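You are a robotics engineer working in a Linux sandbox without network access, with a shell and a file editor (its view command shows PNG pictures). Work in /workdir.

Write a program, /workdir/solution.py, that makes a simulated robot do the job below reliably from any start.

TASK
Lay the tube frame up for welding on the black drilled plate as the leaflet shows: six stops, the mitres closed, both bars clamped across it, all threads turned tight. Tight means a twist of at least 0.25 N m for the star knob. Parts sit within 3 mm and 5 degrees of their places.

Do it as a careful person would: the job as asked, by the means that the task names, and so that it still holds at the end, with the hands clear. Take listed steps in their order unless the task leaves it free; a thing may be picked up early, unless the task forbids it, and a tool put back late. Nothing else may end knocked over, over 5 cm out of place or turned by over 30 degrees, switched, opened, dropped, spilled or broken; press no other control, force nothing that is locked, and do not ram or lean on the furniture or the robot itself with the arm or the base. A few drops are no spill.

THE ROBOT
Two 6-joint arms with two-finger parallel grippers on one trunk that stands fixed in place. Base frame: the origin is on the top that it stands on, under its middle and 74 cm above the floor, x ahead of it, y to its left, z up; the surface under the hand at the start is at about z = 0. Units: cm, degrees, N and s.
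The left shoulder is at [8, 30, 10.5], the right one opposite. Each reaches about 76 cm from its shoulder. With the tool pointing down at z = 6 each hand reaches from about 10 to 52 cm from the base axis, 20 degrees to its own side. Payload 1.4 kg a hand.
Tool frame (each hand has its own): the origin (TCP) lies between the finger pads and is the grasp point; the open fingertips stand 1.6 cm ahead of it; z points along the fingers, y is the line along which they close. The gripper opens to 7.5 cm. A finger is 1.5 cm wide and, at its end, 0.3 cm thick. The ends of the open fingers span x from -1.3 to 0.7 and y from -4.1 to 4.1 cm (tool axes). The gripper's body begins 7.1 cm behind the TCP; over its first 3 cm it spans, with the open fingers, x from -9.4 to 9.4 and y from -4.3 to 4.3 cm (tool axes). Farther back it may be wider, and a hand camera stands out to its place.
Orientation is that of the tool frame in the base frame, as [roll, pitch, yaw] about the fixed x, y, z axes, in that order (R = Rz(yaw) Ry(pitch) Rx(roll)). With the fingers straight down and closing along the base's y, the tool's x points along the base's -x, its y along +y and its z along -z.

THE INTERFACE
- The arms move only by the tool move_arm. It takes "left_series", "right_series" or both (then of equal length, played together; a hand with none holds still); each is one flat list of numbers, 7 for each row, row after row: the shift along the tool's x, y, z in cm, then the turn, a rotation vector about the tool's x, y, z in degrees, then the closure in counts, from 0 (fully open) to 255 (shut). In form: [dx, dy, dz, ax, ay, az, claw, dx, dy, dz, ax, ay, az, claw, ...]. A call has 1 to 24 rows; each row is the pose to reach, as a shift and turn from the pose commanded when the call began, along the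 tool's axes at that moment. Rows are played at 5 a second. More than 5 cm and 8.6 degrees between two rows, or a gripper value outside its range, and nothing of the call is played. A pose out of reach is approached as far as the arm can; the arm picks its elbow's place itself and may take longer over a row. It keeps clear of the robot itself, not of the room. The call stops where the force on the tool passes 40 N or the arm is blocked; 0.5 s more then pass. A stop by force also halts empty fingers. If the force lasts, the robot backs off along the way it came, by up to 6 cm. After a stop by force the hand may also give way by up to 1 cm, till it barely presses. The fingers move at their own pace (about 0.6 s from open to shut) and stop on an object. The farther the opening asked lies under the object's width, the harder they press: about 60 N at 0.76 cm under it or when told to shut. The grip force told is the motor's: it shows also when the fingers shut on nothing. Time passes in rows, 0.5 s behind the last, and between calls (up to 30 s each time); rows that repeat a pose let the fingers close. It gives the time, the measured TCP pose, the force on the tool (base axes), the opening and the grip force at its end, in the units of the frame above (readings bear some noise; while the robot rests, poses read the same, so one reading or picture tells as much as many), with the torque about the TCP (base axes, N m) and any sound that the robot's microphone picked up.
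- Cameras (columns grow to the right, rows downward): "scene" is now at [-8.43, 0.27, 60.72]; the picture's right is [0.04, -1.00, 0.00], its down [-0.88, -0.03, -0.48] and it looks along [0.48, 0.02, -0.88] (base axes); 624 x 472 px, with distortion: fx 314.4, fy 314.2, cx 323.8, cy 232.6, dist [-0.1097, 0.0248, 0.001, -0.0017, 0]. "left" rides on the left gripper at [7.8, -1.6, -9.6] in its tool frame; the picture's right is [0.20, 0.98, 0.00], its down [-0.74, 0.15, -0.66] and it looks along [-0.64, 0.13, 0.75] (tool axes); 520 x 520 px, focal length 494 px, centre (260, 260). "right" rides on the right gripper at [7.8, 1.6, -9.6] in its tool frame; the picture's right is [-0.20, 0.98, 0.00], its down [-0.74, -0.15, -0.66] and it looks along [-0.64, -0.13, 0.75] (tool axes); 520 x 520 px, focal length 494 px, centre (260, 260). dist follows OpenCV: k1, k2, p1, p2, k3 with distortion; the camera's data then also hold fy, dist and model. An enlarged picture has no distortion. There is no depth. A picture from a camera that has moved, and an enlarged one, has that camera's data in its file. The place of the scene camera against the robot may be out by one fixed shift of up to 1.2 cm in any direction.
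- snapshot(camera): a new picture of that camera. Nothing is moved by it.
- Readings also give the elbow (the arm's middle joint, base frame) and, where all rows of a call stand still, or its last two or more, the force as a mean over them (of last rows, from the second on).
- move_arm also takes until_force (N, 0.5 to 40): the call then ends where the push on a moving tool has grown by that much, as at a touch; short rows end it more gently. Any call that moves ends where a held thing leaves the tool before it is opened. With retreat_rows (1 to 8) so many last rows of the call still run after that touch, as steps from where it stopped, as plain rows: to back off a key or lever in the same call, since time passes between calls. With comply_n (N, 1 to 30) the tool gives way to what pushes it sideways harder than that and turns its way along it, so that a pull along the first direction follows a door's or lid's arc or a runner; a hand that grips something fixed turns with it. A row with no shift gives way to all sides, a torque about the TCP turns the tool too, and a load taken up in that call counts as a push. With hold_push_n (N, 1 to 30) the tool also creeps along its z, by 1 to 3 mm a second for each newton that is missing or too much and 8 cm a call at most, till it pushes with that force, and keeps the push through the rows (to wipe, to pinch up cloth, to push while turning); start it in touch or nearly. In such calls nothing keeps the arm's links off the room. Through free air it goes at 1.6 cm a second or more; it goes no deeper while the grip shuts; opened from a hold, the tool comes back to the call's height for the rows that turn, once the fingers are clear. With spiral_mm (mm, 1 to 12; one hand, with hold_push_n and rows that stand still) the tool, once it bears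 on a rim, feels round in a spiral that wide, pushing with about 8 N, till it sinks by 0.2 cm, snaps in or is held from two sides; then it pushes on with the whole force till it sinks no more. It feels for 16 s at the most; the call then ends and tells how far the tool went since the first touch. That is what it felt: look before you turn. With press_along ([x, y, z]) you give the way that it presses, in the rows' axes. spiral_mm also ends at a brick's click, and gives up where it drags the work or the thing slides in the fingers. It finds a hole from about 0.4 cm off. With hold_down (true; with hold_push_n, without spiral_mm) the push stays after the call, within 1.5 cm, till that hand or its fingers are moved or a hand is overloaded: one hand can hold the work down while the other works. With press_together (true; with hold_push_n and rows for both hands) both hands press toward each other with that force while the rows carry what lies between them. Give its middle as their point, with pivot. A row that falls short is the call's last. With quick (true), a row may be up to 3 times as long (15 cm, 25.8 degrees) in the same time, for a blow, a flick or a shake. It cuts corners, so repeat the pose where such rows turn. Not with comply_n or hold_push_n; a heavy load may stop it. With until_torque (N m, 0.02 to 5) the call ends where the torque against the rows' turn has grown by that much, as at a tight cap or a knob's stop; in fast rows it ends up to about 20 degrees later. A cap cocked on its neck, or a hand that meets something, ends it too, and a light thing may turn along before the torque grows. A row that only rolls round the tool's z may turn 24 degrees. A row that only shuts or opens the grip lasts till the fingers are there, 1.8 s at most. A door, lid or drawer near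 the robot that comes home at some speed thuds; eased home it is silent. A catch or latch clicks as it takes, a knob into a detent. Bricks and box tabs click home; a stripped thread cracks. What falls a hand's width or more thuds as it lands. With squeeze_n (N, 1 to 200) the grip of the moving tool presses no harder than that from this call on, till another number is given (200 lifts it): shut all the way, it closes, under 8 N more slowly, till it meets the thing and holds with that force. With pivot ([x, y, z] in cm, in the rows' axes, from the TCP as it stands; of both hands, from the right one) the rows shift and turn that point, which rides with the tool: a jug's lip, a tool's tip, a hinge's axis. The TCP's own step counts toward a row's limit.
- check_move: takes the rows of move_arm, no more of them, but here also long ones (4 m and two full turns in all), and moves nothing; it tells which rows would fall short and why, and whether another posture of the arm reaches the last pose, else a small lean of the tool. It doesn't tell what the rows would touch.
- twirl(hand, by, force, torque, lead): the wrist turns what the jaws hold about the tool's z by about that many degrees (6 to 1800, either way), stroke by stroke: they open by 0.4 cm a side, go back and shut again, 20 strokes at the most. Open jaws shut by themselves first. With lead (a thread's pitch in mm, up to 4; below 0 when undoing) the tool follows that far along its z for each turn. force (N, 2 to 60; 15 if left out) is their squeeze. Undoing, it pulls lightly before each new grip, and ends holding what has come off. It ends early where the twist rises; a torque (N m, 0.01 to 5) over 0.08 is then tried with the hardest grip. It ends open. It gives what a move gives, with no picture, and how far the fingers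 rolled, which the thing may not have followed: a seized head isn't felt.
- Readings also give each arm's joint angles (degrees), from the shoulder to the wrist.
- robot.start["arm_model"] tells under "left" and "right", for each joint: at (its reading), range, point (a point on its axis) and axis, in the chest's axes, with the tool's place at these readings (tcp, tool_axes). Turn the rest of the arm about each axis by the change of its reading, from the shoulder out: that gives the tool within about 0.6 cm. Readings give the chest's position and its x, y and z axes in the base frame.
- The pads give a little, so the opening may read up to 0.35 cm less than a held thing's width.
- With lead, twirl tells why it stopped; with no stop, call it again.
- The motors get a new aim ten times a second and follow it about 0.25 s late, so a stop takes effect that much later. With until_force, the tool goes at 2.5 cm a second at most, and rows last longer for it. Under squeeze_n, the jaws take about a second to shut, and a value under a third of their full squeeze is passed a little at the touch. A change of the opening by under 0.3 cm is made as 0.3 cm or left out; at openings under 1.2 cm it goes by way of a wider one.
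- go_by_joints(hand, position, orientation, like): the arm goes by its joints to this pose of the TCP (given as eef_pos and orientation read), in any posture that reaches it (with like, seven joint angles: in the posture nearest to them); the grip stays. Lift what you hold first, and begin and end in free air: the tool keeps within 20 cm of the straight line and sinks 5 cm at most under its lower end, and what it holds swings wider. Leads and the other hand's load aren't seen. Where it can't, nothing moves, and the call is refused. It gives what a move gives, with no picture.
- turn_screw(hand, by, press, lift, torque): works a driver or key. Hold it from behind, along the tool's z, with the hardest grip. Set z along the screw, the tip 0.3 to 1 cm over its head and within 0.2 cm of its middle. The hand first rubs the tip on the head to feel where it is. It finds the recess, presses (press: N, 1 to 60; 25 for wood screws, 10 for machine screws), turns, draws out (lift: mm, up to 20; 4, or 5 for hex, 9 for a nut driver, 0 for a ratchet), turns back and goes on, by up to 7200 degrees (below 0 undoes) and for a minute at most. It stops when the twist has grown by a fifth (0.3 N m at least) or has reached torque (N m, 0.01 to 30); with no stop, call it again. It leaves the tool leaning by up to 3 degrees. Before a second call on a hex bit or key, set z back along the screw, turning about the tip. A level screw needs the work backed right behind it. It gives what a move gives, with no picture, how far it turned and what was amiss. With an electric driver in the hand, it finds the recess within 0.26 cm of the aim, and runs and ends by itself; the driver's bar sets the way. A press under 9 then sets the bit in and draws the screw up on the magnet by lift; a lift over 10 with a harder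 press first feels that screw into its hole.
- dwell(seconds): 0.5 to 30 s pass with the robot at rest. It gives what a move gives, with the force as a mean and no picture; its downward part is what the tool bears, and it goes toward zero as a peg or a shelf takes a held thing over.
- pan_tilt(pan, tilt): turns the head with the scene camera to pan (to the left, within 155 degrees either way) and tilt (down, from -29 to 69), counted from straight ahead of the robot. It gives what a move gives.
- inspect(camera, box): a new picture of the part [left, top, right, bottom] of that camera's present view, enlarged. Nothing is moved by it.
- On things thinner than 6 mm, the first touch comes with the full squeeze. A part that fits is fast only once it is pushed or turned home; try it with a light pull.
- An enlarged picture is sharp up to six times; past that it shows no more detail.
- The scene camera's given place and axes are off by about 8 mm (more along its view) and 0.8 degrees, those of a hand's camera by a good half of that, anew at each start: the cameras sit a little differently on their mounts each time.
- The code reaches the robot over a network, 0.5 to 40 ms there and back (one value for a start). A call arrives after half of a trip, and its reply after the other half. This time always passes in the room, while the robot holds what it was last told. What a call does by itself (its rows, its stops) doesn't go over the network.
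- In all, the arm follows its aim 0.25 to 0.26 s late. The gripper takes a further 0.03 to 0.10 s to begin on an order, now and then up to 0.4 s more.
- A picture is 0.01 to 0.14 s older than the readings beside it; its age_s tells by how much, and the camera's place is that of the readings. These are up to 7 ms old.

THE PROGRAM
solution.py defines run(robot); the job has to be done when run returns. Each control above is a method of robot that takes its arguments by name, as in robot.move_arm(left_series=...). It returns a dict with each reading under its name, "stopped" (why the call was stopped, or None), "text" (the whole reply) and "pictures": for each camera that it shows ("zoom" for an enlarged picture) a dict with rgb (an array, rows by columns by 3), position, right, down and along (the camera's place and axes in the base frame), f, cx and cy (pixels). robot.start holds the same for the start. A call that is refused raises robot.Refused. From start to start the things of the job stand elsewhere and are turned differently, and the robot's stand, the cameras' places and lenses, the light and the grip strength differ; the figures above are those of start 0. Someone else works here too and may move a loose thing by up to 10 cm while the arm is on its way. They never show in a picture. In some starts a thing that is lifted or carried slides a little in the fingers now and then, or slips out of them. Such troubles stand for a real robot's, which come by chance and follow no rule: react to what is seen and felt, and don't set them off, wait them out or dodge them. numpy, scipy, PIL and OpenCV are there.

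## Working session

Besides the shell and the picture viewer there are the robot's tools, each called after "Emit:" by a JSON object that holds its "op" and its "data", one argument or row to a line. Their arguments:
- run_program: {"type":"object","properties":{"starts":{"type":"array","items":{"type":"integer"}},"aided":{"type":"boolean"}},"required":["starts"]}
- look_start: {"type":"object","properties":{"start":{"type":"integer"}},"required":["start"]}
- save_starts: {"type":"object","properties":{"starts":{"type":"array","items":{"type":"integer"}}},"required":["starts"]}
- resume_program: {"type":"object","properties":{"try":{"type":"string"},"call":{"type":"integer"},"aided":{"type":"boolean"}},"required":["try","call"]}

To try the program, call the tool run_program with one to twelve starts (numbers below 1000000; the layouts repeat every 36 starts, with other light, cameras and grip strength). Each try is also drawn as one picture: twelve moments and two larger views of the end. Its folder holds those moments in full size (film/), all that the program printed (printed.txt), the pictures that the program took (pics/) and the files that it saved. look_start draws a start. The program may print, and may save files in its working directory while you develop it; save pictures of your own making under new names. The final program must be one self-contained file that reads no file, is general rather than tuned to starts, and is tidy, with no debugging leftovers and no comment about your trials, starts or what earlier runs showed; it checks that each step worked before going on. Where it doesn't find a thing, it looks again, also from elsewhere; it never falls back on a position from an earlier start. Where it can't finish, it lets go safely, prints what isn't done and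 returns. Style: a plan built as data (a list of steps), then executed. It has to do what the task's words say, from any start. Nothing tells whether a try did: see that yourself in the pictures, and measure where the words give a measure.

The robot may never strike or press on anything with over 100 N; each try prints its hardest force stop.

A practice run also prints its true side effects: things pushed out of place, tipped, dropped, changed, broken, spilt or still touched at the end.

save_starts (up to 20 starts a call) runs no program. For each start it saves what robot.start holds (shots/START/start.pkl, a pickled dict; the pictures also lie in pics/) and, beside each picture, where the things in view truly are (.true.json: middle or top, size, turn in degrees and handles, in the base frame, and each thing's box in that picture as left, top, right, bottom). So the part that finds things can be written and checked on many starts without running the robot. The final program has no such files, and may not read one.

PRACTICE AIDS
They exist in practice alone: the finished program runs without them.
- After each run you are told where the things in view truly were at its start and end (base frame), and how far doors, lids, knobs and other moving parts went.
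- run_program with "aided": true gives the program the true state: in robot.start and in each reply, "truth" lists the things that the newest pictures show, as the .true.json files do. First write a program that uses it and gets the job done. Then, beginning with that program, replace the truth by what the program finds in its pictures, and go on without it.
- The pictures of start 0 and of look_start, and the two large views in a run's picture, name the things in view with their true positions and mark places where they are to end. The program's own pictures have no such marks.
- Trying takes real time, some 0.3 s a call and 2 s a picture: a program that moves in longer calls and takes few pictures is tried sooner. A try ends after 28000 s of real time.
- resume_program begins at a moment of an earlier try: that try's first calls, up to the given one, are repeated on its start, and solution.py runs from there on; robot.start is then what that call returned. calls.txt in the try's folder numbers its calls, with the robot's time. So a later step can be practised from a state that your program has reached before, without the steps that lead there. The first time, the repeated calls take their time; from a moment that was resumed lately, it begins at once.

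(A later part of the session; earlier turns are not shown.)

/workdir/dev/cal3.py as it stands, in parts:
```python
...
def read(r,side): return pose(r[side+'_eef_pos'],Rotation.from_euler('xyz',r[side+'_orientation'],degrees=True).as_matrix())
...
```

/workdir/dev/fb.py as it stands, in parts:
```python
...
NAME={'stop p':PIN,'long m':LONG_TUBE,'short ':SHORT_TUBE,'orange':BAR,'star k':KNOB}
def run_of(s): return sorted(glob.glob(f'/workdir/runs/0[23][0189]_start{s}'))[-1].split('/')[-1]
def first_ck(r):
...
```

```bash
cd /workdir/dev; sed -i "s#0\[23\]\[0189\]_start{s}'))\[-1\]#0[23][0189]_start{s}'))#" fb.py; python3 - <<'E'
s=open('/workdir/dev/fb.py').read()
import re
s=re.sub(r"def run_of\(s\):.*\n","def run_of(s): return [r for r in (x.split('/')[-1] for x in sorted(glob.glob(f'/workdir/runs/*_start{s}'))) if 28<=int(r[:3])<=31][-1]\n",s)
open('/workdir/dev/fb.py','w').write(s)
E
(OMP_NUM_THREADS=1 python3 plansim.py 3 5 7 9 11 13 15 17 19 21 23 25 27 29 31 33 35 > /tmp/ps1.txt 2>&1 &) ; cat parts/f_arm.py parts/g_room.py
```

```text
# ---------------------------------------------------------------- an arm
# The readings come from the motors. Where the tool truly is follows from them by a model with these errors: the
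# foot's pose (6), the joints' zeros (6), the camera's seat (6), the joints' give under load (6) and their play (6).

ERROR_SPREAD = np.array([1.2, 1.2, 1, 0.7, 0.7, 1, 0.01, 0.7, 0.9, 2, 2, 2.5, 0.3, 0.3, 0.6, 0.35, 0.35, 0.35,
                         0.01, 0.03, 0.06, 0.1, 0.15, 0.01, 0.04, 0.02, 0.02, 0.02, 0.03, 0.03])
GIVE = np.array([0, 0.06, 0.18, 0.3, 0.5, 0])
PLAY = np.array([0.13, 0.03, 0.02, 0.02, 0.05, 0.05])
FRICTION = np.array([0.17, 0.65, 0.5, 0.42, 0.35, 0.33])
SOFTNESS = np.array([0.72, 0.72, 0.72, 5.7, 5.7, 5.7])
NO_LOAD = np.zeros(6)
RUN_UP = 1.2
PARKED = np.array([146.0, 40.0, 30.0, 60.0, 0.0, 0.0])
CAMERA_AXES = np.array([(0.2025, 0.979, 0), (-0.738, 0.153, -0.657), (-0.6435, 0.133, 0.754)]).T
HAND_BALLS = np.array([(-1, 3.8, -5.3, 2.6), (-1, 0, -5.3, 2.6), (-1, -3.8, -5.3, 2.6), (-5.6, 3.8, -7.8, 2.5),
                       (-5.6, -3.8, -7.8, 2.5), (4.9, -1.9, -10.8, 2.0), (7.4, -1.6, -11.3, 2.2), (0, 0, 0.5, 0.3)])
LINK_BALLS = [np.array([(2.6, 0, 2.7, 4.9), (1.6, 0, 6.8, 4.8), (2.5, 0, 10, 4.2)]),
              np.array([(2.7, 0, 3.4, 3.0), (1.3, 0, 8.1, 2.5), (1.1, 0, 11.8, 3.0), (0.5, 0, 16, 3.5), (0, 0, 21, 4.0)])]
LINK_SKINS = [skin_of(corners, 2.5) for corners in LINK_SLABS]
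LINK_SKINS[1] = LINK_SKINS[1][LINK_SKINS[1][:, 2] > 12]


class Setback(Exception):
    """A step has not worked out this time."""


class Barred(Setback):
    """The robot would not let the hand go where it was meant to."""


def camera_seat(side):
    mirror = np.array([1, SIDES[side], 1])
    axes = CAMERA_AXES * mirror[:, None] * (SIDES[side], 1, 1)
    return pose((7.8, -1.6, -9.6) * mirror, Rotation.from_matrix(axes).as_matrix())


@lru_cache(None)
def hand_skin(opening, spacing):
    slabs = hand_slabs(opening)
    return np.vstack([skin_of(corners, spacing if k < 2 else 2.0) for k, corners in enumerate(slabs)])


def carried(frames, points):
    """The points as each of the frames carries them."""
    return points @ np.swapaxes(frames[..., :3, :3], -1, -2) + frames[..., None, :3, 3]


class Arm:
    """Moves one arm by poses in the plate's frame; held is the part in its fingers, placed in the tool frame."""

    def __init__(self, robot, side, base):
        self.robot, self.side, self.base = robot, side, base
        self.errors, self.certainty = np.zeros(len(ERROR_SPREAD)), np.diag(ERROR_SPREAD ** -2.0)
        self.sightings = []
        self.way, self.trim, self.push = np.zeros(6), np.zeros(6), np.zeros(3)
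        self.held, self.claw, self.aim, self.adrift, self.other = None, 0, None, False, None
        self.note(robot.start)

    def note(self, reply):
        """Takes the joint angles that agree best with a reply's rounded angles and its pose."""
        self.reply, sign = reply, SIDES[self.side]
        self.opening = reply[self.side + "_opening"]
        pan, shoulder, _, elbow, wrist, swing, roll = reply[self.side + "_joint angles"]
        told = np.array([-sign * pan, shoulder, elbow, wrist, sign * (swing - 90), sign * roll])
        rotation = Rotation.from_euler("xyz", reply[self.side + "_orientation"], degrees=True).as_matrix()
        back = inverse(pose(reply[self.side + "_eef_pos"], rotation))
        misses = step_of(back @ forward(self.side, told + np.eye(7, 6, -1) * 0.01)) / np.repeat([0.012, 0.045], 3)
        slope = (misses[1:] - misses[0]).T / 0.01
        self.q = told - np.linalg.solve(slope.T @ slope + np.eye(6) / 0.035 ** 2, slope.T @ misses[0])
        return reply

    @property
    def load(self):
        """The held part's middle, and its weight together with what the room pushes back."""
        centre, mass = (self.held.middle, self.held.kind.mass) if self.held else (0 * Z, 0.0)
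        return np.append(centre, mass * GRAVITY - self.push @ self.base[:3, :3])

    @property
    def posture(self):
        """The readings without the play that the joints have taken up."""
        return self.q - (PLAY + self.errors[24:]) * self.way

    def foot(self, errors):
        return self.base @ nudge_about(pose(arm_foot(self.side)), errors)

    def bend(self, q, way, load, errors):
        """What the joints truly stand beyond their readings."""
        return errors[6:12] + (GIVE + errors[18:24]) * joint_loads(self.side, q, load) - (PLAY + errors[24:]) * way

    def true_links(self, q):
        return [self.foot(self.errors) @ frame
                for frame in links(self.side, q + self.bend(q, self.way, self.load, self.errors))]

    def camera_at(self, q, way, load, errors):
        tool = self.foot(errors) @ forward(self.side, q + self.bend(q, way, load, errors))
        return tool @ camera_seat(self.side) @ nudge(errors[12:18])

    @property
    def tool(self):
        return self.true_links(self.q)[-1]

    @property
    def camera(self):
        return self.camera_at(self.q, self.way, self.load, self.errors)

    def joints_at(self, tools):
        """The postures at which the tool stands in these poses."""
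        true = joints_for(self.side, inverse(self.foot(self.errors)) @ tools)
        return true - self.bend(true - self.errors[6:12], 0, self.load, self.errors)

    def joints_near(self, tools, room=0.5, leans=(2, -2, 4, -4, 7, -7, 10, -10, 14, -14)):
        """The same, but where the reach ends the tool leans about its TCP, by the first angle that leaves that room."""
        postures = self.joints_at(tools)
        axes = np.cross(unit((tools[:, :3, 3] - apply(self.base, arm_foot(self.side))) * (1, 1, 0)), Z)
        for lean in leans:
            short = np.flatnonzero(joint_room(postures) < room)
            if len(short):
                leaned = tools[short]
                leaned[:, :3, :3] = Rotation.from_rotvec(axes[short] * math.radians(lean)).as_matrix() @ leaned[:, :3, :3]
                leaned = self.joints_at(leaned)
                better = joint_room(leaned) >= room
                postures[short[better]] = leaned[better]
        return postures

    @property
    def parked(self):
        return PARKED * (SIDES[self.side], 1, 1, 1, 1, 1)

    @property
    def is_parked(self):
        return np.abs(self.q - self.parked).max() < 4

    def solids(self, q=None):
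        frames = self.true_links(self.q if q is None else q)
        pieces = [(frames[-1], corners) for corners in hand_slabs(self.opening)] + list(zip(frames, LINK_SLABS))
        return [moved(solid(corners), frame) for frame, corners in pieces]

    def look(self, screens):
        view = View(self.robot.snapshot(camera=self.side)["pictures"][self.side])
        view.frame = self.camera
        view.screens = screens + self.solids()[:2]
        return view

    def learn(self, view, anchor):
        """Fits the errors anew, with one more view whose camera has been found from the plate's holes."""
        doubt = inverse(view.certainty)[:6, :6] + np.diag(np.repeat([0.03, 0.07], 3) ** 2)
        self.sightings.append((self.q, self.way, self.load, pose(anchor), view.frame, np.linalg.cholesky(inverse(doubt)).T))
        q, way, load, pivot, frame, weight = (np.array(column) for column in zip(*self.sightings))
        back, ahead = inverse(pivot), inverse(frame) @ pivot

        def residual(errors):
            return np.einsum("nij,nj->ni", weight, step_of(back @ self.camera_at(q, way, load, errors) @ ahead)).ravel()

        for scale in (30, 5, 1) if len(q) < 12 else (1,):
            self.errors, self.certainty = solve(residual, self.errors, ERROR_SPREAD * scale ** 0.5, scale, 4)
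        self.misfits = np.linalg.norm(residual(self.errors).reshape(-1, 6), axis=1)

    # ------------------------------------------------------------ moving

    def rejoin(self):
        """Makes the commanded pose known, which a call that ended by itself leaves open."""
        self.aim = forward(self.side, self.q)
        angles = Rotation.from_matrix(self.aim[:3, :3]).as_euler("xyz", degrees=True)
        try:
            self.note(self.robot.go_by_joints(hand=self.side, position=self.aim[:3, 3].tolist(), orientation=angles.tolist(),
                                              like=list(self.reply[self.side + "_joint angles"])))
            self.adrift = False
        except self.robot.Refused:
            self.adrift = True

    def send(self, steps, **options):
        """Plays rows that are counted from the commanded pose; gives why they were cut short, if they were."""
        rows = np.column_stack([np.reshape(steps, (-1, 6)), np.full(len(steps), self.claw)])
        before = self.q
        reply = self.note(self.robot.move_arm(**{self.side + "_series": rows.ravel().tolist()}, **options))
        stopped = reply["stopped"] or "out of reach" in reply["text"] and "out of reach"
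        if stopped:
            self.aim = None
            self.other.aim = None if reply["stopped"] else self.other.aim
            self.way = np.where(np.abs(self.q - before) > 0.1, np.sign(self.q - before), self.way)
        elif self.aim is not None:
            self.aim = self.aim @ nudge(rows[-1])
        return stopped

    def play(self, orders, retries=2, **options):
        """Commands these joint angles in turn; says whether it came to their end, which only until_torque may prevent.

        Where a row falls a little short, it goes on with the next.
        """
        if self.aim is None:
            self.rejoin()
        orders = np.vstack([joints_for(self.side, self.aim), np.clip(orders, JOINT_LOW - 1.5, JOINT_HIGH + 1.5)])
        tools = forward(self.side, orders)
        steps = np.linalg.norm(step_of(inverse(tools[:-1]) @ tools[1:]).reshape(-1, 2, 3), axis=2)
        counts = (steps / (4.4, 7.8) / (3 if options.get("quick") else 1)).max(1).astype(int) + 1
        orders = np.vstack([np.linspace(start, end, count + 1)[1:] for start, end, count in zip(orders, orders[1:], counts)])
        tools, played = forward(self.side, orders[:24]), 24
        stopped = self.send(step_of(inverse(self.aim) @ tools), **options)
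        if stopped == "out of reach":
            misses = np.linalg.norm((tools - forward(self.side, self.q))[:, :3, 3], axis=1)
            played = 24 if misses[-1] < 1.5 else int(re.search(r"can: row (\d+)|$", self.reply["text"])[1] or len(tools))
            if misses[-1] >= 1.5 and (misses[played - 1] > 1.5 or not retries):
                raise Barred(f"the {self.side} hand cannot get to a pose on its way")
        elif stopped and "torque" in stopped and "until_torque" in options:
            return False
        elif stopped:
            raise Setback(f"the {self.side} arm was stopped: {stopped}")
        return len(orders) <= played or self.play(orders[played:], max(retries - bool(stopped), 0), **options)

    def follow(self, path, **options):
        """Takes the joints along a path of postures, each led by its friction, its play and its sag under the load."""
        path, ways, last = np.array(path), [], self.posture
        for q in path:
            moving = np.abs(q - last) > 0.1
            self.way, last = np.where(moving, np.sign(q - last), self.way), np.where(moving, q, last)
            ways.append(self.way)
        sag = SOFTNESS * torques_of(links(self.side, path), 6, self.load[:3], self.load[3:])
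        return self.play(path + self.trim - sag + (FRICTION + PLAY + self.errors[24:]) * ways, **options)

    def swing(self, goal):
        """Goes straight by the joints."""
        if self.adrift:
            self.rejoin()
        self.trim = np.zeros(6)
        fine = forward(self.side, np.linspace(self.q, goal, 41))
        steps = step_of(inverse(fine[:-1]) @ fine[1:]) / np.repeat([3.2, 6.5], 3)
        count = math.ceil(40 * np.linalg.norm(steps.reshape(-1, 3), axis=1).max())
        self.follow(np.linspace(self.posture, goal, max(count, 1) + 1)[1:])

    def line(self, poses, stride):
        """Postures along straight lines from the first of the poses through the others."""
        tools = []
        for start, goal in zip(poses, poses[1:]):
            distance, angle = gap(start, goal)
            count = max(1, math.ceil(distance / stride), math.ceil(angle / 5))
            tools += [between(start, goal, (k + 1) / count) for k in range(count)]
        path = self.joints_near(np.array(tools))
        if joint_room(path).min() < -1:
            raise Setback(f"a pose is out of the {self.side} arm's reach")
        return path

    def slide(self, goal, stride=1.0):
        self.follow(self.line([self.tool, goal], stride))

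    def stroke(self, mark, up=Z, onward=(), stride=0.4):
        """Comes down through the pose mark, and on through others, with every joint under way so that none sticks."""
        start = shifted(mark, RUN_UP * up)
        before, run_up = self.line([self.tool, start], 1.5), self.line([start, mark], 0.3)
        way = np.where(np.abs(run_up[-1] - run_up[-2]) > 0.03, np.sign(run_up[-1] - run_up[-2]), 1)
        aside = -way * np.maximum(0, 0.9 - way * (run_up[-1] - before[-1]))
        self.follow([*before + aside * np.linspace(0, 1, len(before) + 1)[1:, None], before[-1] + aside,
                     *run_up + aside * np.linspace(1, 0, len(run_up) + 1)[1:, None],
                     *(self.line([mark, *onward], stride) if onward else [])])

    def allows(self, path):
        """Whether the robot's guard against meeting itself lets the arm go to the end of a path."""
        if self.aim is None:
            self.rejoin()
        rows = np.column_stack([step_of(inverse(self.aim) @ forward(self.side, path)), np.full(len(path), self.claw)])
        return "would meet" not in self.robot.check_move(**{self.side + "_series": rows.ravel().tolist()})["text"]

    def take_up(self, goal):
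        """Notes by how much the joints have missed a pose in free air, for the next moves at this place."""
        self.trim += np.clip(0.7 * (self.joints_near(goal[None])[0] - self.posture), -0.8, 0.8)

    def relax(self):
        """Tells the joints to be where they are, so that the hand presses on nothing."""
        self.push = np.zeros(3)
        self.play([self.q] * 2)

    def set_fingers(self, opening, rows=4, **options):
        self.claw = round(255 * (1 - opening / FULL_OPENING))
        self.send(np.zeros((rows, 6)), **options)

    # ------------------------------------------------------------ finding a way

    def own_room(self, path):
        """For each posture, how far the hand and its load are from where the arm would meet itself."""
        frames, balls = links(self.side, path), HAND_BALLS * (1, SIDES[self.side], 1, 1)
        if self.held:
            balls = np.vstack([balls, np.insert(apply(self.held.frame, self.held.kind.skin), 3, 1.0, 1)])
        hand = carried(frames[-1], balls[:, :3])[:, :, None]
        return np.min([(np.linalg.norm(hand - carried(frame, own[:, :3])[:, None], axis=3) - balls[:, 3:] - own[:, 3]).min((1, 2))
                       for frame, own in zip(frames, LINK_BALLS)], 0)

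    def clearances(self, path, solids, opening=None):
        """For each posture, its distance from each of the solids and, last, from the arm itself."""
        if len(path) > 60:
            return in_batches(lambda postures: self.clearances(postures, solids, opening), path, 60)
        frames = self.true_links(path)
        skin = hand_skin(round(opening or self.opening, 1), 1.2)
        if self.held:
            skin = np.vstack([skin, apply(self.held.frame, self.held.kind.skin)])
        points = np.concatenate([carried(frames[-1], skin)] + [carried(frames[k], LINK_SKINS[k]) for k in (1, 2, 3)], 1)
        return np.stack([distance_to([planes], points).min(1) for planes in solids] + [self.own_room(path) - 1.0], 1)

    def find_way(self, goal, solids, margin):
        """Postures that lead to the goal; near either end the margin narrows to the room there is."""
        ends = np.array([self.q, goal])
        room, tools = self.clearances(ends, solids), forward(self.side, ends)

        def free(path):
            steps = step_of(inverse(tools)[:, None] @ forward(self.side, path))
            away = np.linalg.norm(steps[..., :3], axis=2) + 0.1 * np.linalg.norm(steps[..., 3:], axis=2)
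            needed = np.minimum(margin, (room[:, None] - 0.3 + 0.12 * away[..., None]).min(0))
            return (self.clearances(path, solids) > needed).all(1)

        def passable(first, second):
            count = 3 + int(np.abs((second - first) * JOINT_WEIGHTS).sum() / 3)
            path = np.linspace(first, second, count)[1:-1]
            return free(path[::4]).all() and free(path).all()

        if passable(*ends):
            return [goal]
        dice = np.random.default_rng(0)
        for count in (60, 400):
            nodes = np.vstack([ends + (0, -rise, -rise * fold, 0, 0, 0) for rise in (8, 18, 32) for fold in (-0.7, 0, 0.7)]
                              + [(pan, *posture, 0, roll) for pan in ends[:, 0] for roll in ends[:, 5] for posture in TUCKS]
                              + [ends[0] + dice.random((count, 6)) * (goal - self.q) + dice.normal(0, 1, (count, 6)) * SCATTER])
            nodes = nodes[joint_room(nodes) > 0]
            nodes = np.vstack([ends, nodes[free(nodes)]])
            lengths = np.linalg.norm((nodes[:, None] - nodes) * JOINT_WEIGHTS, axis=2) + 6
            lengths[0, 1] = lengths[1, 0] = np.inf
            checked = set()
            for _ in range(2 * count):
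                total, before = dijkstra(lengths, indices=1, return_predecessors=True)
                if np.isinf(total[0]):
                    break
                route = [0]
                while route[-1] != 1:
                    route.append(before[route[-1]])
                for a, b in zip(route, route[1:]):
                    if (a, b) not in checked and not passable(nodes[a], nodes[b]):
                        lengths[a, b] = lengths[b, a] = np.inf
                        break
                    checked.add((a, b))
                else:
                    return nodes[route[1:]]
        raise Setback(f"no free way for the {self.side} arm")


JOINT_WEIGHTS = np.array([1, 1, 0.8, 0.5, 0.5, 0.3])
SCATTER = np.array([15, 22, 22, 22, 15, 25])
TUCKS = [(-20, 105, 60), (-40, 110, 70), (-10, 75, 70), (10, 55, 70), (-30, 70, 80), (-45, 130, 80), (0, 40, 60)]


# ---------------------------------------------------------------- the bench

TABLE = np.array([[0, 0, 1.0, 0]])
CLUTTER = np.array([[0, 0, 1.0, -5.5]])
WALL = np.array([[-1.0, 0, 0, 42]])
NEXT_TABLES = [solid(slab((-36, 60), (75 * sign, 200 * sign), (-5, 30))) for sign in (-1, 1)]
WIDE_DOUBT = np.array([2.0, 2.0, 1.5, 3.0, 3.0, 3.0])
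FINE_DOUBT = np.array([0.3, 0.3, 0.3, 0.5, 0.5, 0.5])
SEARCH_GRID = level_grid(ZONE_LOW, ZONE_HIGH, 0.5, 1 / 1.5).reshape(-1, 3)
SEARCH_GRID[on_plate(SEARCH_GRID), 2] += PLATE_TOP


class Head:
    """The scene camera; fix takes its told poses into the plate's frame."""

    def __init__(self, robot):
        self.robot = robot
        self.wide = View(robot.start["pictures"]["scene"])
        self.fix = inverse(rough_plate(self.wide)[0])

    def enlarged(self, box):
        view = View(self.robot.inspect(camera="scene", box=[int(edge) for edge in box])["pictures"]["zoom"])
        view.frame = self.fix @ view.told
        return view

    def zoom(self, point, reach):
        """An enlarged picture of what lies within reach of a point."""
        self.wide.frame = self.fix @ self.wide.told
        size = np.array([self.wide.width, self.wide.height])
        half = size / 2 * np.clip(2.2 * reach * self.wide.scale_at(point) / self.wide.height, 1 / 6, 1)
        middle = np.clip(self.wide.project(point), half, size - half)
        return self.enlarged([*middle - half, *middle + half])

    def panorama(self):
        width, height = self.wide.width, self.wide.height
        tiles = [self.enlarged([left, top, left + width // 3, top + height // 3])
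                 for top in np.linspace(0.06, 0.66, 3) * height for left in np.linspace(0, width * 2 // 3, 4)]
        view = stitch(self.wide, tiles, 3)
        view.frame = self.fix @ view.told
        return view

    def register(self, view, doubt):
        if fit_holes(view, PLATE_TOP * Z, doubt) < 8:
            return False
        self.fix = view.frame @ inverse(view.told)
        return True


class Bench:
    """What is known of the work place, all in the plate's frame."""

    def __init__(self, robot):
        self.robot = robot
        self.head = Head(robot)
        self.loose, self.placed, self.tight = [], {}, set()
        self.failures, self.phantoms, self.carry = [], [], None
        self.dice = np.random.default_rng(0)
        view = self.head.panorama()
        if not self.head.register(view, WIDE_DOUBT):
            raise Setback("the drilled plate is not to be seen")
        self.base = base_from(view)
        self.arms = {side: Arm(robot, side, self.base) for side in SIDES}
        self.arms["left"].other, self.arms["right"].other = self.arms["right"], self.arms["left"]
        self.fixtures = plate_solids() + stand_solids(self.base) + [find_leaflet(view)]
        self.take_stock(view)

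    def parts(self):
        return self.loose + list(self.placed.values())

    def solids(self, without=()):
        return self.fixtures + [planes for part in self.parts() if part not in without for planes in part.solids]

    def arm_solids(self, without=None):
        return [planes for arm in self.arms.values() if arm is not without for planes in arm.solids()]

    def parked_solids(self, without=None):
        return [planes for arm in self.arms.values() if arm is not without for planes in arm.solids(arm.parked)]

    def tall_solids(self, arm):
        """The leaflet, the head's stand, what may stand on the next tables, and the other arm when it is parked."""
        return self.fixtures[:-4:-1] + NEXT_TABLES + self.parked_solids(arm)

    def screens(self):
        """What hides parts that lie loose; nothing is looked for behind the table's edge."""
        return self.fixtures + self.arm_solids() + [moved(solid(slab((-60, -4.5), (-120, 120), (-1, 6))), self.base)]

    def empty_holes(self):
        return HOLES[distance_to([planes for part in self.parts() for planes in part.solids], HOLES + 0.3 * Z) > 0.7]

    def missing(self):
        """How many parts of each kind are not accounted for."""
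        known = self.parts() + ([self.carry.part] if self.carry else [])
        counts = {kind: count - sum(part.kind is kind for part in known) for kind, count in (KIT | {BLOCK: 1}).items()}
        return {kind: count for kind, count in counts.items() if count > 0}

    def enrol(self, parts):
        """Adds the surest of these parts to the loose ones, as far as any are missing and there is room for them."""
        def doubted(part):
            return any(part.kind is other.kind and norm(part.middle - other.middle) < 1 for other in self.phantoms)

        for part in sorted(parts, key=lambda part: 0.25 * doubted(part) - part.merit):
            if (part.kind in self.missing() and distance_to(self.screens(), part.middle) > 0
                    and not any(overlap(part, other) or overlap(other, part) for other in self.parts())):
                self.loose.append(part)

    def take_stock(self, view):
        """Brings the list of loose parts up to date with a wide view."""
        view.screens = self.screens()
        hidden = [part for part in self.loose if judge(Part(part.kind, part.frame), [view]).seen < 0.5
                  and part not in self.phantoms]
        self.loose, self.unseen = [], ~view.shows(SEARCH_GRID)
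        for kinds in ((BLOCK, BAR), (LONG_TUBE, SHORT_TUBE, PIN, KNOB)):
            view.screens = self.screens() + [planes for part in self.parts() for planes in part.solids]
            found = find_parts(view, [kind for kind in kinds if kind in self.missing()], self.parts())
            self.enrol(found + [part for part in hidden if part.kind in kinds])
        trace("stock", [(part.kind.name[:6], *apply(inverse(self.base), part.middle).round(1).tolist(), round(part.tilt), round(float(part.merit), 2)) for part in self.loose],
              {kind.name: count for kind, count in self.missing().items()})

    def travel(self, arm, goal, without=()):
        """Takes an arm to a posture, round all that is known and well over what may lie unseen."""
        solids = self.solids(without) + self.arm_solids(arm) + [TABLE, CLUTTER, WALL, *NEXT_TABLES]
        for posture in arm.find_way(goal, solids, 2.0 if len(arm.sightings) > 3 else 4.5):
            arm.swing(posture)

    def use(self, arm):
        """Parks every arm but this one."""
        for other in self.arms.values():
            if other is not arm and not other.is_parked:
                self.travel(other, other.parked)

    def sight_plate(self, arm, doubt=FINE_DOUBT, without=()):
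        """A picture from the hand whose camera is found from the holes; it also tells of the arm's errors."""
        view = arm.look(self.solids(without))
        anchor = view.on_level(np.array([view.width * 0.5, view.height * 0.6]), PLATE_TOP)
        anchor[:2] = np.clip(anchor[:2], -PLATE_HALF, PLATE_HALF)
        expected = view.frame
        view.holes = fit_holes(view, anchor, doubt, self.empty_holes(), doubt is WIDE_DOUBT)
        if view.holes >= (4 if doubt is WIDE_DOUBT else 2):
            arm.learn(view, anchor)
        else:
            view.frame = expected
        return view

    def vantages(self, arm, aims, distance):
        """Free postures from which the hand's camera looks at one or another of these points."""
        shares = self.dice.uniform(-1, 1, (6000, 4))
        aims = self.dice.choice(aims, len(shares))
        tools = hinge(2, heading(aims - apply(self.base, arm_foot(arm.side))) + 105 * shares[:, 0]) \
            @ hinge(1, -12 - 30 * shares[:, 1]) @ hinge(0, 25 * shares[:, 2]) @ pose(rotation=FINGERS_DOWN)
        sight = tools[:, :3, :3] @ (-0.5, 0, 0.87)
        tools[:, :3, 3] = aims - sight * (distance + 7 * shares[:, 3:]) - tools[:, :3, :3] @ (7.8, 0, -9.6)
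        postures = arm.joints_at(tools)
        postures = postures[(joint_room(postures) > 3) & (sight[:, 2] < -0.45)][:400]
        return postures[arm.clearances(postures, self.solids() + [CLUTTER, WALL, *NEXT_TABLES]).min(1) > 4.5]

    def shown_from(self, arm, posture, points):
        """Which of the points the hand's camera would have well in view."""
        camera = arm.camera_at(posture, 0, NO_LOAD, arm.errors)
        right, down, along = apply(inverse(camera), points).T
        shown = (np.abs(right) < 0.43 * along) & (np.abs(down + 0.1 * along) < 0.33 * along) & (along < 55)
        column = moved(solid(LINK_SLABS[0]), arm.true_links(posture)[0])
        shown[shown] = ~screened(self.fixtures + [column], points[shown], camera[:3, 3], 0)
        return shown

    def search(self, kinds):
        """Looks for missing parts from the hands, first where the head cannot see."""
        free = distance_to(self.screens(), SEARCH_GRID + Z) > 0.7
        points, unseen = SEARCH_GRID[free], self.unseen[free]
        beside = on_plate(points, 4) & ~on_plate(points)
        weights = 1.0 + 10 * unseen + 60 * beside * (unseen + 0.1)
        options = [(arm, posture, self.shown_from(arm, posture, points)) for arm in self.arms.values()
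                   for aims, distance in ((points, 34), (points[beside], 28)) for posture in self.vantages(arm, aims, distance)[:120]]
        for _ in range(16):
            wanted = [kind for kind in self.missing() if kind in kinds]
            arm, posture, shown = max(options, key=lambda option: weights[option[2]].sum() * (1 if option[0].is_parked else 1.5))
            if not wanted or weights[shown].sum() < 30:
                break
            weights[shown] *= 0.05
            self.use(arm)
            self.travel(arm, posture)
            view = arm.look(self.screens() + self.solids())
            self.enrol([part for part in find_parts(view, wanted, self.parts()) if part.seen > 0.25 and part.merit > 0.55])
            trace("search", arm.side, view.on_level(view.centre, 0), {kind.name: count for kind, count in self.missing().items()})

    def calibrate(self, arm):
        """Looks at the plate from the postures that tell most about the arm's errors."""
        self.use(arm)
        postures = self.vantages(arm, level_grid((-7, -12), (7, 12), PLATE_TOP, 1).reshape(-1, 3), 27)
        cameras = arm.camera_at(postures, 0, NO_LOAD, arm.errors)
        slopes = np.stack([step_of(inverse(cameras) @ arm.camera_at(postures, 0, NO_LOAD, arm.errors + 1e-3 * axis))
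                           for axis in np.eye(len(arm.errors))], 2) / 1e-3 / np.repeat([0.04, 0.1], 3)[:, None]
        gains, unused = np.swapaxes(slopes, 1, 2) @ slopes, np.ones(len(postures), bool)
        for _ in range(min(16, len(postures))):
            choice = np.where(unused, np.linalg.slogdet(arm.certainty + gains)[1], -np.inf).argmax()
            unused[choice] = False
            self.travel(arm, postures[choice])
            self.sight_plate(arm, WIDE_DOUBT)
            if len(arm.sightings) >= 9 and np.sort(arm.misfits)[7] < 8:
                return
        raise Setback(f"the {arm.side} hand's camera does not find the plate")
```

```bash
cd /workdir/dev; cat parts/h_grips.py
```

```text
# ---------------------------------------------------------------- choosing grips

HOVER = 4.8
PICK_GAPS = (1.4, 0.85, 0.55, 0.35)
RELEASE_GAP = 0.4
RELAY_COST = 30.0
DRAG_COST = 50.0
STOP_HEIGHT = 3.2
DIP = 5.0
WINDING_STEP = 7.2
TUBE_TOP = PLATE_TOP + 2.5
BAR_TOP = TUBE_TOP + 1.4
SLOTS = {
    PIN: [flat_pose(x, y, PLATE_TOP - PIN_SHANK, 0) for x, y in ((-10, -10), (-10, 10), (10, -10), (10, 10), (0, -15), (0, 15))],
    LONG_TUBE: [flat_pose(7.45 * sign, 0, PLATE_TOP, 90 * sign) for sign in (-1, 1)],
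    SHORT_TUBE: [flat_pose(0, 12.45 * sign, PLATE_TOP, 90 + 90 * sign) for sign in (-1, 1)],
    BAR: [flat_pose(*stud, TUBE_TOP, 0) for stud in STUDS],
    KNOB: [flat_pose(*stud, BAR_TOP, 0) for stud in STUDS],
}


class Handling:
    """The ways to hold a kind of part: tool poses in its frame with their costs, and the turns that leave it the same."""

    def __init__(self, width, entry, spins, styles):
        self.width, self.entry = width, entry
        self.spins = hinge(2, np.arange(spins) * 360 / spins)
        self.grips, self.costs = (np.array(column) for column in zip(*styles))


def tip_drop(lean):
    """How far the lowest corner of a leaning finger lies under the TCP."""
    lean = math.radians(lean)
    return FINGER_TIP * math.cos(lean) + max(0.7 * math.sin(lean), -0.5 * math.sin(lean))


def beam_styles(kind, offsets, yaws):
    return [(tool_pose((offset, 0, clear + tip_drop(lean)), yaw, lean), (lean / 25) ** 2 + (offset / 2.4) ** 2 + 2 * clear)
            for offset in offsets for yaw in yaws for lean in (-25, -12, 0, 10, 20, 30, 40) for clear in (0.3, 0.4 * kind.size[2])]


def round_styles(leans, lows):
    return [(tool_pose((0, 0, low + tip_drop(lean)), 0, lean), (lean / 25) ** 2 + 1.5 * (low - lows[0]))
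            for lean in leans for low in lows]


def lying_styles():
    """Grips with the fingertips, which keep off the table beside a lying pin: across its head, or by its two ends."""
    styles = [(hinge(0, side, PIN.middle) @ tool_pose(0.85 * Z, 0), 6.0) for side in (-90, 90)]
    for lean in (-118, -110, -100, -90, -75, -60, -52, -46, -42, 58, 63, 70, 80, 90, 105, 120, 132):
        slant = lean - math.copysign(90, lean)
        back = (tip_drop(slant) - 0.9) / math.cos(math.radians(slant))
        styles += [(tool_pose(level * Z, 0, lean) @ pose(-back * Z), cost) for level, cost in ((4.0, 5.0), (2.5, 10.0))]
    return styles


HANDLING = {
    PIN: Handling(2.4, 2.8, 24, round_styles((-40, -25, -12, 0, 12, 25, 33, 40, 50, 60), (2.6, 3.4, 4.2)) + lying_styles()),
    LONG_TUBE: Handling(2.5, 3.8, 1, beam_styles(LONG_TUBE, (-9, -6, -4, -2, 0, 2, 4, 6, 9), (0, 180))),
    SHORT_TUBE: Handling(2.5, 3.8, 1, beam_styles(SHORT_TUBE, (-4.2, -3.6, -3, 0, 3, 3.6, 4.2), (0, 180))),
    BAR: Handling(2.6, 3.0, 2, beam_styles(BAR, (-6.5, -4, -2, 0, 2, 4, 6.5), (0,))),
    KNOB: Handling(3.9, 1.6, 24, round_styles((-25, -12, 0, 12, 25, 33, 40), (0.7, 1.5))),
}


def span(kind, grips):
    """The width between the pads, for tool poses in the part's frame."""
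    return np.where(np.abs(grips[..., 2, 1]) > 0.7, kind.size[2], HANDLING[kind].width)


@dataclass
class Reach:
    """For each style of grip, how an arm best holds a part in one place: the cost, the tool pose and the opening."""
    cost: np.ndarray
    tool: np.ndarray
    opening: np.ndarray


@dataclass
class Carry:
    cost: float
    arm: Arm
    part: Part
    style: int
    grasp: np.ndarray
    opening: float
    slot: np.ndarray
    release: np.ndarray
    number: int = None
    setbacks: int = 0


@dataclass
class Drag:
    cost: float
    arm: Arm
    part: Part
    grasp: np.ndarray
    opening: float
    route: np.ndarray


def way_out(tools):
    """The direction nearest to straight up in which the open fingers slide off a part."""
    across = tools[..., :3, 1]
    return unit(Z - across * across[..., 2:])


def raised(tools, height):
    tools = tools.copy()
    tools[..., :3, 3] += height * way_out(tools)
    return tools


def over_table(tools):
    """Whether the fingertips, the rails and the camera all keep over the table."""
    corners = np.array([(0.7, 0, FINGER_TIP), (-0.5, 0, FINGER_TIP), (-9.4, 0, -4.3), (9.6, 0, -9.2)])
    return (carried(tools, corners)[..., 2].min(-1) > 0.1) & (np.abs(tools[..., 2, 1]) < 0.62)


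def strain(arm, tools, straight):
    """Cost of the postures for these poses, from which the hand must rise straight by so much and then to a hover."""
    room = joint_room(arm.joints_at(tools)) - 2
    able = room > 0
    if able.any():
        room[able] = np.minimum(room[able], joint_room(arm.joints_at(raised(tools[able], straight))) - 1)
        room[able] *= joint_room(arm.joints_near(raised(tools[able], HOVER + 0.5))) > 0
    return np.where(room > 0, 12 / (np.abs(room) + 3), np.inf)


def winding_path(arm, tool, axis):
    """Postures in which the hand turns clockwise from a pose about an upright axis, half a turn at most.

    Far out it leans a little, to leave the wrist room.
    """
    tools = pose(axis) @ hinge(2, np.arange(25) * -WINDING_STEP) @ pose(-axis) @ tool
    path = arm.joints_near(tools, 3.0, np.arange(0.5, 5.1, 0.5))
    return path[np.minimum.accumulate(joint_room(path)) > 2]


def finger_room(opening, solids, tools):
    """The room that the hand has to spare in these poses, among solids and over the table."""
    skin = hand_skin(opening, 0.45)
    points = carried(tools, skin)
    extra = 0.5 * (skin[:, 2] < -4)
    return np.minimum((distance_to(solids, points) - extra).min(1), (points[..., 2] - extra).min(1) * 2) - 0.15


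def crowding(bench, arm, tools, opening):
    """Cost of how near the arm comes to tall things and to itself, in these poses and over them."""
    far = np.min([arm.clearances(arm.joints_near(raised(tools, height)), bench.tall_solids(arm), opening)
                  for height in (0, HOVER)], 0)
    least = far.min(1)
    return np.where((far[:, 0] > 0.2) & (least > -1.2), 5 * ramp(least, 4, 1) + 12 * ramp(least, 1.5, -1.2), np.inf)


def misgivings(bench, tools):
    """Cost of how near these poses are to ones that have not worked out."""
    apart = [((step_of(inverse(failed) @ tools) / np.repeat([1.5, 15], 3)) ** 2).sum(-1) for failed in bench.failures]
    return sum(6 * np.exp(-square / 2) + 10 * np.exp(-square * 8) for square in apart)


def reach_for(bench, arm, kind, frame, gaps, without=(), styles=True, skew=0.0):
    """How the arm can hold a part that lies in this frame, with one of these gaps beside each finger.

    With skew the hand leans sideways by so many degrees, and tips the part as it shuts.
    """
    handling = HANDLING[kind]
    tools = frame @ handling.spins @ nudge_about(pose(1.6 * kind.middle), skew * np.eye(6)[3]) @ handling.grips[:, None]
    widths = np.broadcast_to(span(kind, handling.grips)[:, None] + abs(skew) / 20, tools.shape[:2])
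    cost, opening = np.full(widths.shape, np.inf), np.zeros(widths.shape)
    able = np.reshape(styles, (-1, 1)) & over_table(tools)
    cost[able] = strain(arm, tools[able], handling.entry if on_plate(frame[:3, 3]) else 1.5) + 10 * tools[able][:, 2, 1] ** 2
    for width in np.unique(widths[np.isfinite(cost)]):
        able = np.isfinite(cost) & (widths == width)
        near = [planes for planes in bench.solids(without) if distance_to([planes], apply(frame, kind.skin)).min() < 15]
        spaces = np.minimum(gaps, (FULL_OPENING - width) / 2)
        rooms = np.array([in_batches(partial(finger_room, width + 2 * space, near), tools[able], 25) for space in spaces])
        costs = np.where(rooms > 0, 0.5 / (np.abs(rooms) + 0.05) + 1.5 / spaces[:, None], np.inf)
        cost[able] += costs.min(0) + abs(skew) / 8
        opening[able] = width + 2 * spaces[costs.argmin(0)]
    able = np.isfinite(cost)
    if able.any():
        cost[able] += crowding(bench, arm, tools[able], np.median(opening[able])) + misgivings(bench, tools[able])
    if on_plate(frame[:3, 3]):
        holes = carried(inverse(tools @ camera_seat(arm.side)), bench.empty_holes())
        slopes = holes[..., :2] / np.abs(holes[..., 2:])
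        cost += 6 / (1 + ((np.abs(slopes[..., 0]) < 0.45) & (np.abs(slopes[..., 1] - 0.13) < 0.33)).sum(-1))
    if kind is KNOB and frame[2, 3] > TUBE_TOP:
        steps = np.array([len(winding_path(arm, tool, frame[:3, 3])) for tool in raised(tools[able], 0.6)])
        cost[able] += np.where(steps > 10, (25 - steps) / 2, np.inf)
    best = np.arange(len(cost)), cost.argmin(1)
    return Reach(cost[best], tools[best], opening[best])


def pick_reach(bench, arm, part):
    """A part that is in hand already can only be held as it is; a pin in a tight spot may be taken askew."""
    carry, count = bench.carry, len(HANDLING[part.kind].grips)
    if carry and carry.part is part:
        cost = np.where((np.arange(count) == carry.style) & (arm is carry.arm), 0.0, np.inf)
        return Reach(cost, np.tile(carry.grasp, (count, 1, 1)), np.full(count, carry.opening))
    reach = reach_for(bench, arm, part.kind, part.frame, PICK_GAPS, [part])
    if part.kind is PIN and part.tilt < 45 and not on_plate(part.middle) and reach.cost.min() > 9:
        for skew in (-33, -24, -12, 12, 24, 33):
            other = reach_for(bench, arm, PIN, part.frame, PICK_GAPS, [part], -HANDLING[PIN].grips[:, 2, 2] > 0.8, skew)
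            better = other.cost < reach.cost
            for mine, theirs in zip(vars(reach).values(), vars(other).values()):
                mine[better] = theirs[better]
    return reach


def place_reach(bench, arm, kind, slot, parts, styles=True):
    """Parts that lie in the slot already are no obstacles.

    A knob goes onto its stud from an upright hand, a beam from one whose camera looks down on it.
    """
    gone = [part for part in parts if overlap(part, Part(kind, slot))]
    if kind is not PIN and on_plate(slot[:3, 3]):
        upright, forward_lean = -HANDLING[kind].grips[:, 2, 2], -HANDLING[kind].grips[:, 2, 0]
        styles = styles & (upright > 0.999 if kind is KNOB else forward_lean < 0.4)
    return reach_for(bench, arm, kind, slot, (RELEASE_GAP,), gone, styles)


def carry_of(arm, part, pick, place):
    cost = pick.cost + place.cost + HANDLING[part.kind].costs
    style = cost.argmin()
    slot = place.tool[style] @ inverse(HANDLING[part.kind].grips[style])
    return Carry(cost[style], arm, part, style, pick.tool[style], pick.opening[style], slot, place.tool[style])


def spots_for(bench, part):
    """Frames in which a part may be put by for a new grip: on the free table, and for a pin in a spare hole."""
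    kind = part.kind
    yaws = np.arange(0, 180 if kind is BAR else 1 if kind is KNOB else 360, 20.0)
    rest = hinge(1, 90, (-2.7, 0, 1.2)) if kind is PIN else np.eye(4)
    places = apply(bench.base, level_grid((6, -56), (56, 57), 0, 1 / 3).reshape(-1, 3))
    solids = bench.solids([part]) + bench.parked_solids()
    places = places[(distance_to(solids, places) > 4) & (np.abs(places[:, 1]) < 48)]
    frames = np.array([pose(place) for place in places])[:, None] @ hinge(2, yaws) @ rest
    frames = frames.reshape(-1, 4, 4)
    spine = np.outer(np.linspace(-0.5, 0.5, 9), kind.size * (X if kind.oblong else Z)) + kind.middle
    room = distance_to(solids, carried(frames, spine)).min(1) - kind.size[1] / 2
    frames, costs = frames[room > 1.5], 6 / room[room > 1.5] + 6 * (kind is PIN)
    if kind is PIN:
        spare = [pose(hole - PIN_SHANK * Z) for hole in bench.empty_holes()
                 if all(norm((hole - slot[:3, 3])[:2]) > 1 for slot in SLOTS[PIN])]
        frames, costs = np.concatenate([frames, spare]), np.append(costs, np.zeros(len(spare)))
    return frames, costs


def rough_costs(arm, kind, frames, style_costs):
    """What it costs at best to reach each of the frames with one of the cheapest styles, things around aside."""
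    handling = HANDLING[kind]
    spins = handling.spins[::max(1, len(handling.spins) // 8)]
    costs, tries = np.full(len(frames), np.inf), np.zeros(len(frames))
    for style in np.argsort(style_costs)[:np.isfinite(style_costs).sum()]:
        tools = frames[:, None] @ spins @ handling.grips[style]
        able = over_table(tools) & (np.abs(tools[..., 2, 1]) < 0.1) & (tries < (8 if kind.oblong else 3))[:, None]
        cost = np.full(able.shape, np.inf)
        cost[able] = strain(arm, tools[able], 1.5)
        costs, tries = np.minimum(costs, cost.min(1) + style_costs[style]), tries + able.any(1)
    return costs


def plan_relay(bench, part, picks, places):
    """A carry to a spot from which the part can go on into a slot, or failing that comes nearer to the plate."""
    kind, own = part.kind, HANDLING[part.kind].costs
    frames, costs = spots_for(bench, part)
    there = np.min([rough_costs(arm, kind, frames, pick.cost + own) for arm, pick in picks.items()], 0)
    onward = np.min([rough_costs(arm, kind, frames, place.cost + own) for (arm, _), place in places.items()], 0)
    nearer = 60 + np.linalg.norm(frames[:, :2, 3] - (-20, 0), axis=1) / 2
    rough = costs + there + np.minimum(onward, nearer)
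    options = []
    for spot in np.argsort(rough)[:30]:
        if np.isinf(rough[spot]) or sum(carry.cost < 60 for carry in options) >= 3:
            break
        carry = min((carry_of(arm, part, pick, place_reach(bench, arm, kind, frames[spot], [part], np.isfinite(pick.cost)))
                     for arm, pick in picks.items()), key=lambda carry: carry.cost)
        if np.isfinite(carry.cost):
            again = {arm: reach_for(bench, arm, kind, frames[spot], PICK_GAPS, [part]) for arm in picks}
            rest = min((again[arm].cost + place.cost + own).min() for (arm, _), place in places.items())
            carry.cost += costs[spot] + min(rest, nearer[spot])
            options.append(carry)
    return min(options, key=lambda carry: carry.cost, default=None)


def plan_carry(bench, kind):
    """The next carry of a part of this kind: into an open slot where one grip does it, else to a spot between, if any."""
    parts = [bench.carry.part] if bench.carry else [part for part in bench.loose if part.kind is kind]
    numbers = [number for number in range(KIT[kind]) if (kind, number) not in bench.placed]
    arms = list(bench.arms.values())
    picks = {part: {arm: pick_reach(bench, arm, part) for arm in arms} for part in parts}
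    places = {(arm, number): place_reach(bench, arm, kind, SLOTS[kind][number], parts) for arm in arms for number in numbers}
    direct = [[min((carry_of(arm, part, picks[part][arm], places[arm, number]) for arm in arms), key=lambda carry: carry.cost)
               for number in numbers] for part in parts]
    for carry in (carry for row in direct for carry in row):
        blocked = any(overlap(other, Part(kind, carry.slot)) for other in parts if other is not carry.part)
        if blocked or bench.carry and bench.carry.setbacks >= 2:
            carry.cost = np.inf
    costs = np.array([[min(carry.cost, RELAY_COST) for carry in row] for row in direct]).reshape(len(parts), len(numbers))
    pairs = sorted(zip(*linear_sum_assignment(costs)), key=lambda pair: costs[pair])
    for row, column in pairs:
        if min(pick.cost.min() for pick in picks[parts[row]].values()) > DRAG_COST:
            continue
        carry = direct[row][column]
        carry.number = numbers[column]
        relay = plan_relay(bench, parts[row], picks[parts[row]], places) if carry.cost >= RELAY_COST else None
        if relay and relay.cost < carry.cost + 10:
            return relay
        if np.isfinite(carry.cost):
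            return carry
    return None


def plan_drags(bench, arm, part):
    """Pinches anywhere on a part, however askew, with motions round the arm's foot that drag it into the open."""
    kind, others = part.kind, bench.solids([part])
    skin, axis = apply(part.frame, kind.skin), part.frame[:3, 0 if kind.oblong else 2]
    spots = part.middle + np.outer((-0.3, 0, 0.3), axis) * kind.size.max()
    spots[:, 2] = np.maximum(spots[:, 2] - 1.2, skin[:, 2].min() + 0.4)
    tools = np.array([tool_pose(spot, yaw, lean) @ pose(-FINGER_TIP * Z)
                      for spot in spots for yaw in range(0, 360, 10) for lean in (-20, -8, 0, 20, 40)])
    costs = strain(arm, tools, 1.5) + misgivings(bench, tools) + 10 * np.abs(tools[:, :3, 1] @ axis)
    tools, costs = tools[np.isfinite(costs)], costs[np.isfinite(costs)]
    feet = {side: apply(bench.base, arm_foot(side)) for side in SIDES}
    foot, outward, shares = feet[arm.side], (part.middle - feet[arm.side]) * (1, 1, 0), np.linspace(0.2, 1, 5)
    routes = np.array([[pose(foot + 0.3 * Z) @ hinge(2, math.degrees(arc * share / norm(outward))) @ pose(unit(outward) * out * share ** 3 - foot)
                        for share in shares] for arc in (-12, -8, -4, 0, 4, 8, 12) for out in (-6, 0, 5, 8) if arc or out])
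    rooms = distance_to(others, carried(routes, skin)).min(2)
    radii = np.linalg.norm(carried(routes[:, -1], part.middle[None]) - list(feet.values()), axis=2).min(1)
    tolls = np.where(rooms.min(1) > 0.1, 8 / np.maximum(rooms[:, -1], 0.1) + 3 * np.maximum(0, 18 - radii), np.inf)
    for opening in (4.2, 5.4, 6.6) * bool(len(tools)):
        room = in_batches(partial(finger_room, opening, others + part.solids), tools, 25)
        totals = costs + crowding(bench, arm, tools, opening) + np.where(room > -0.1, 0.5 / (np.abs(room + 0.1) + 0.1), np.inf)
        for best, route in product(np.argsort(totals)[:3], np.argsort(tolls)[:6]):
            poses = routes[route] @ tools[best]
            if finger_room(opening - 2, others, poses).min() > -0.1:
                cost = totals[best] + tolls[route] + strain(arm, poses, 1.5).max()
                yield Drag(cost, arm, part, tools[best], opening, routes[route])
```

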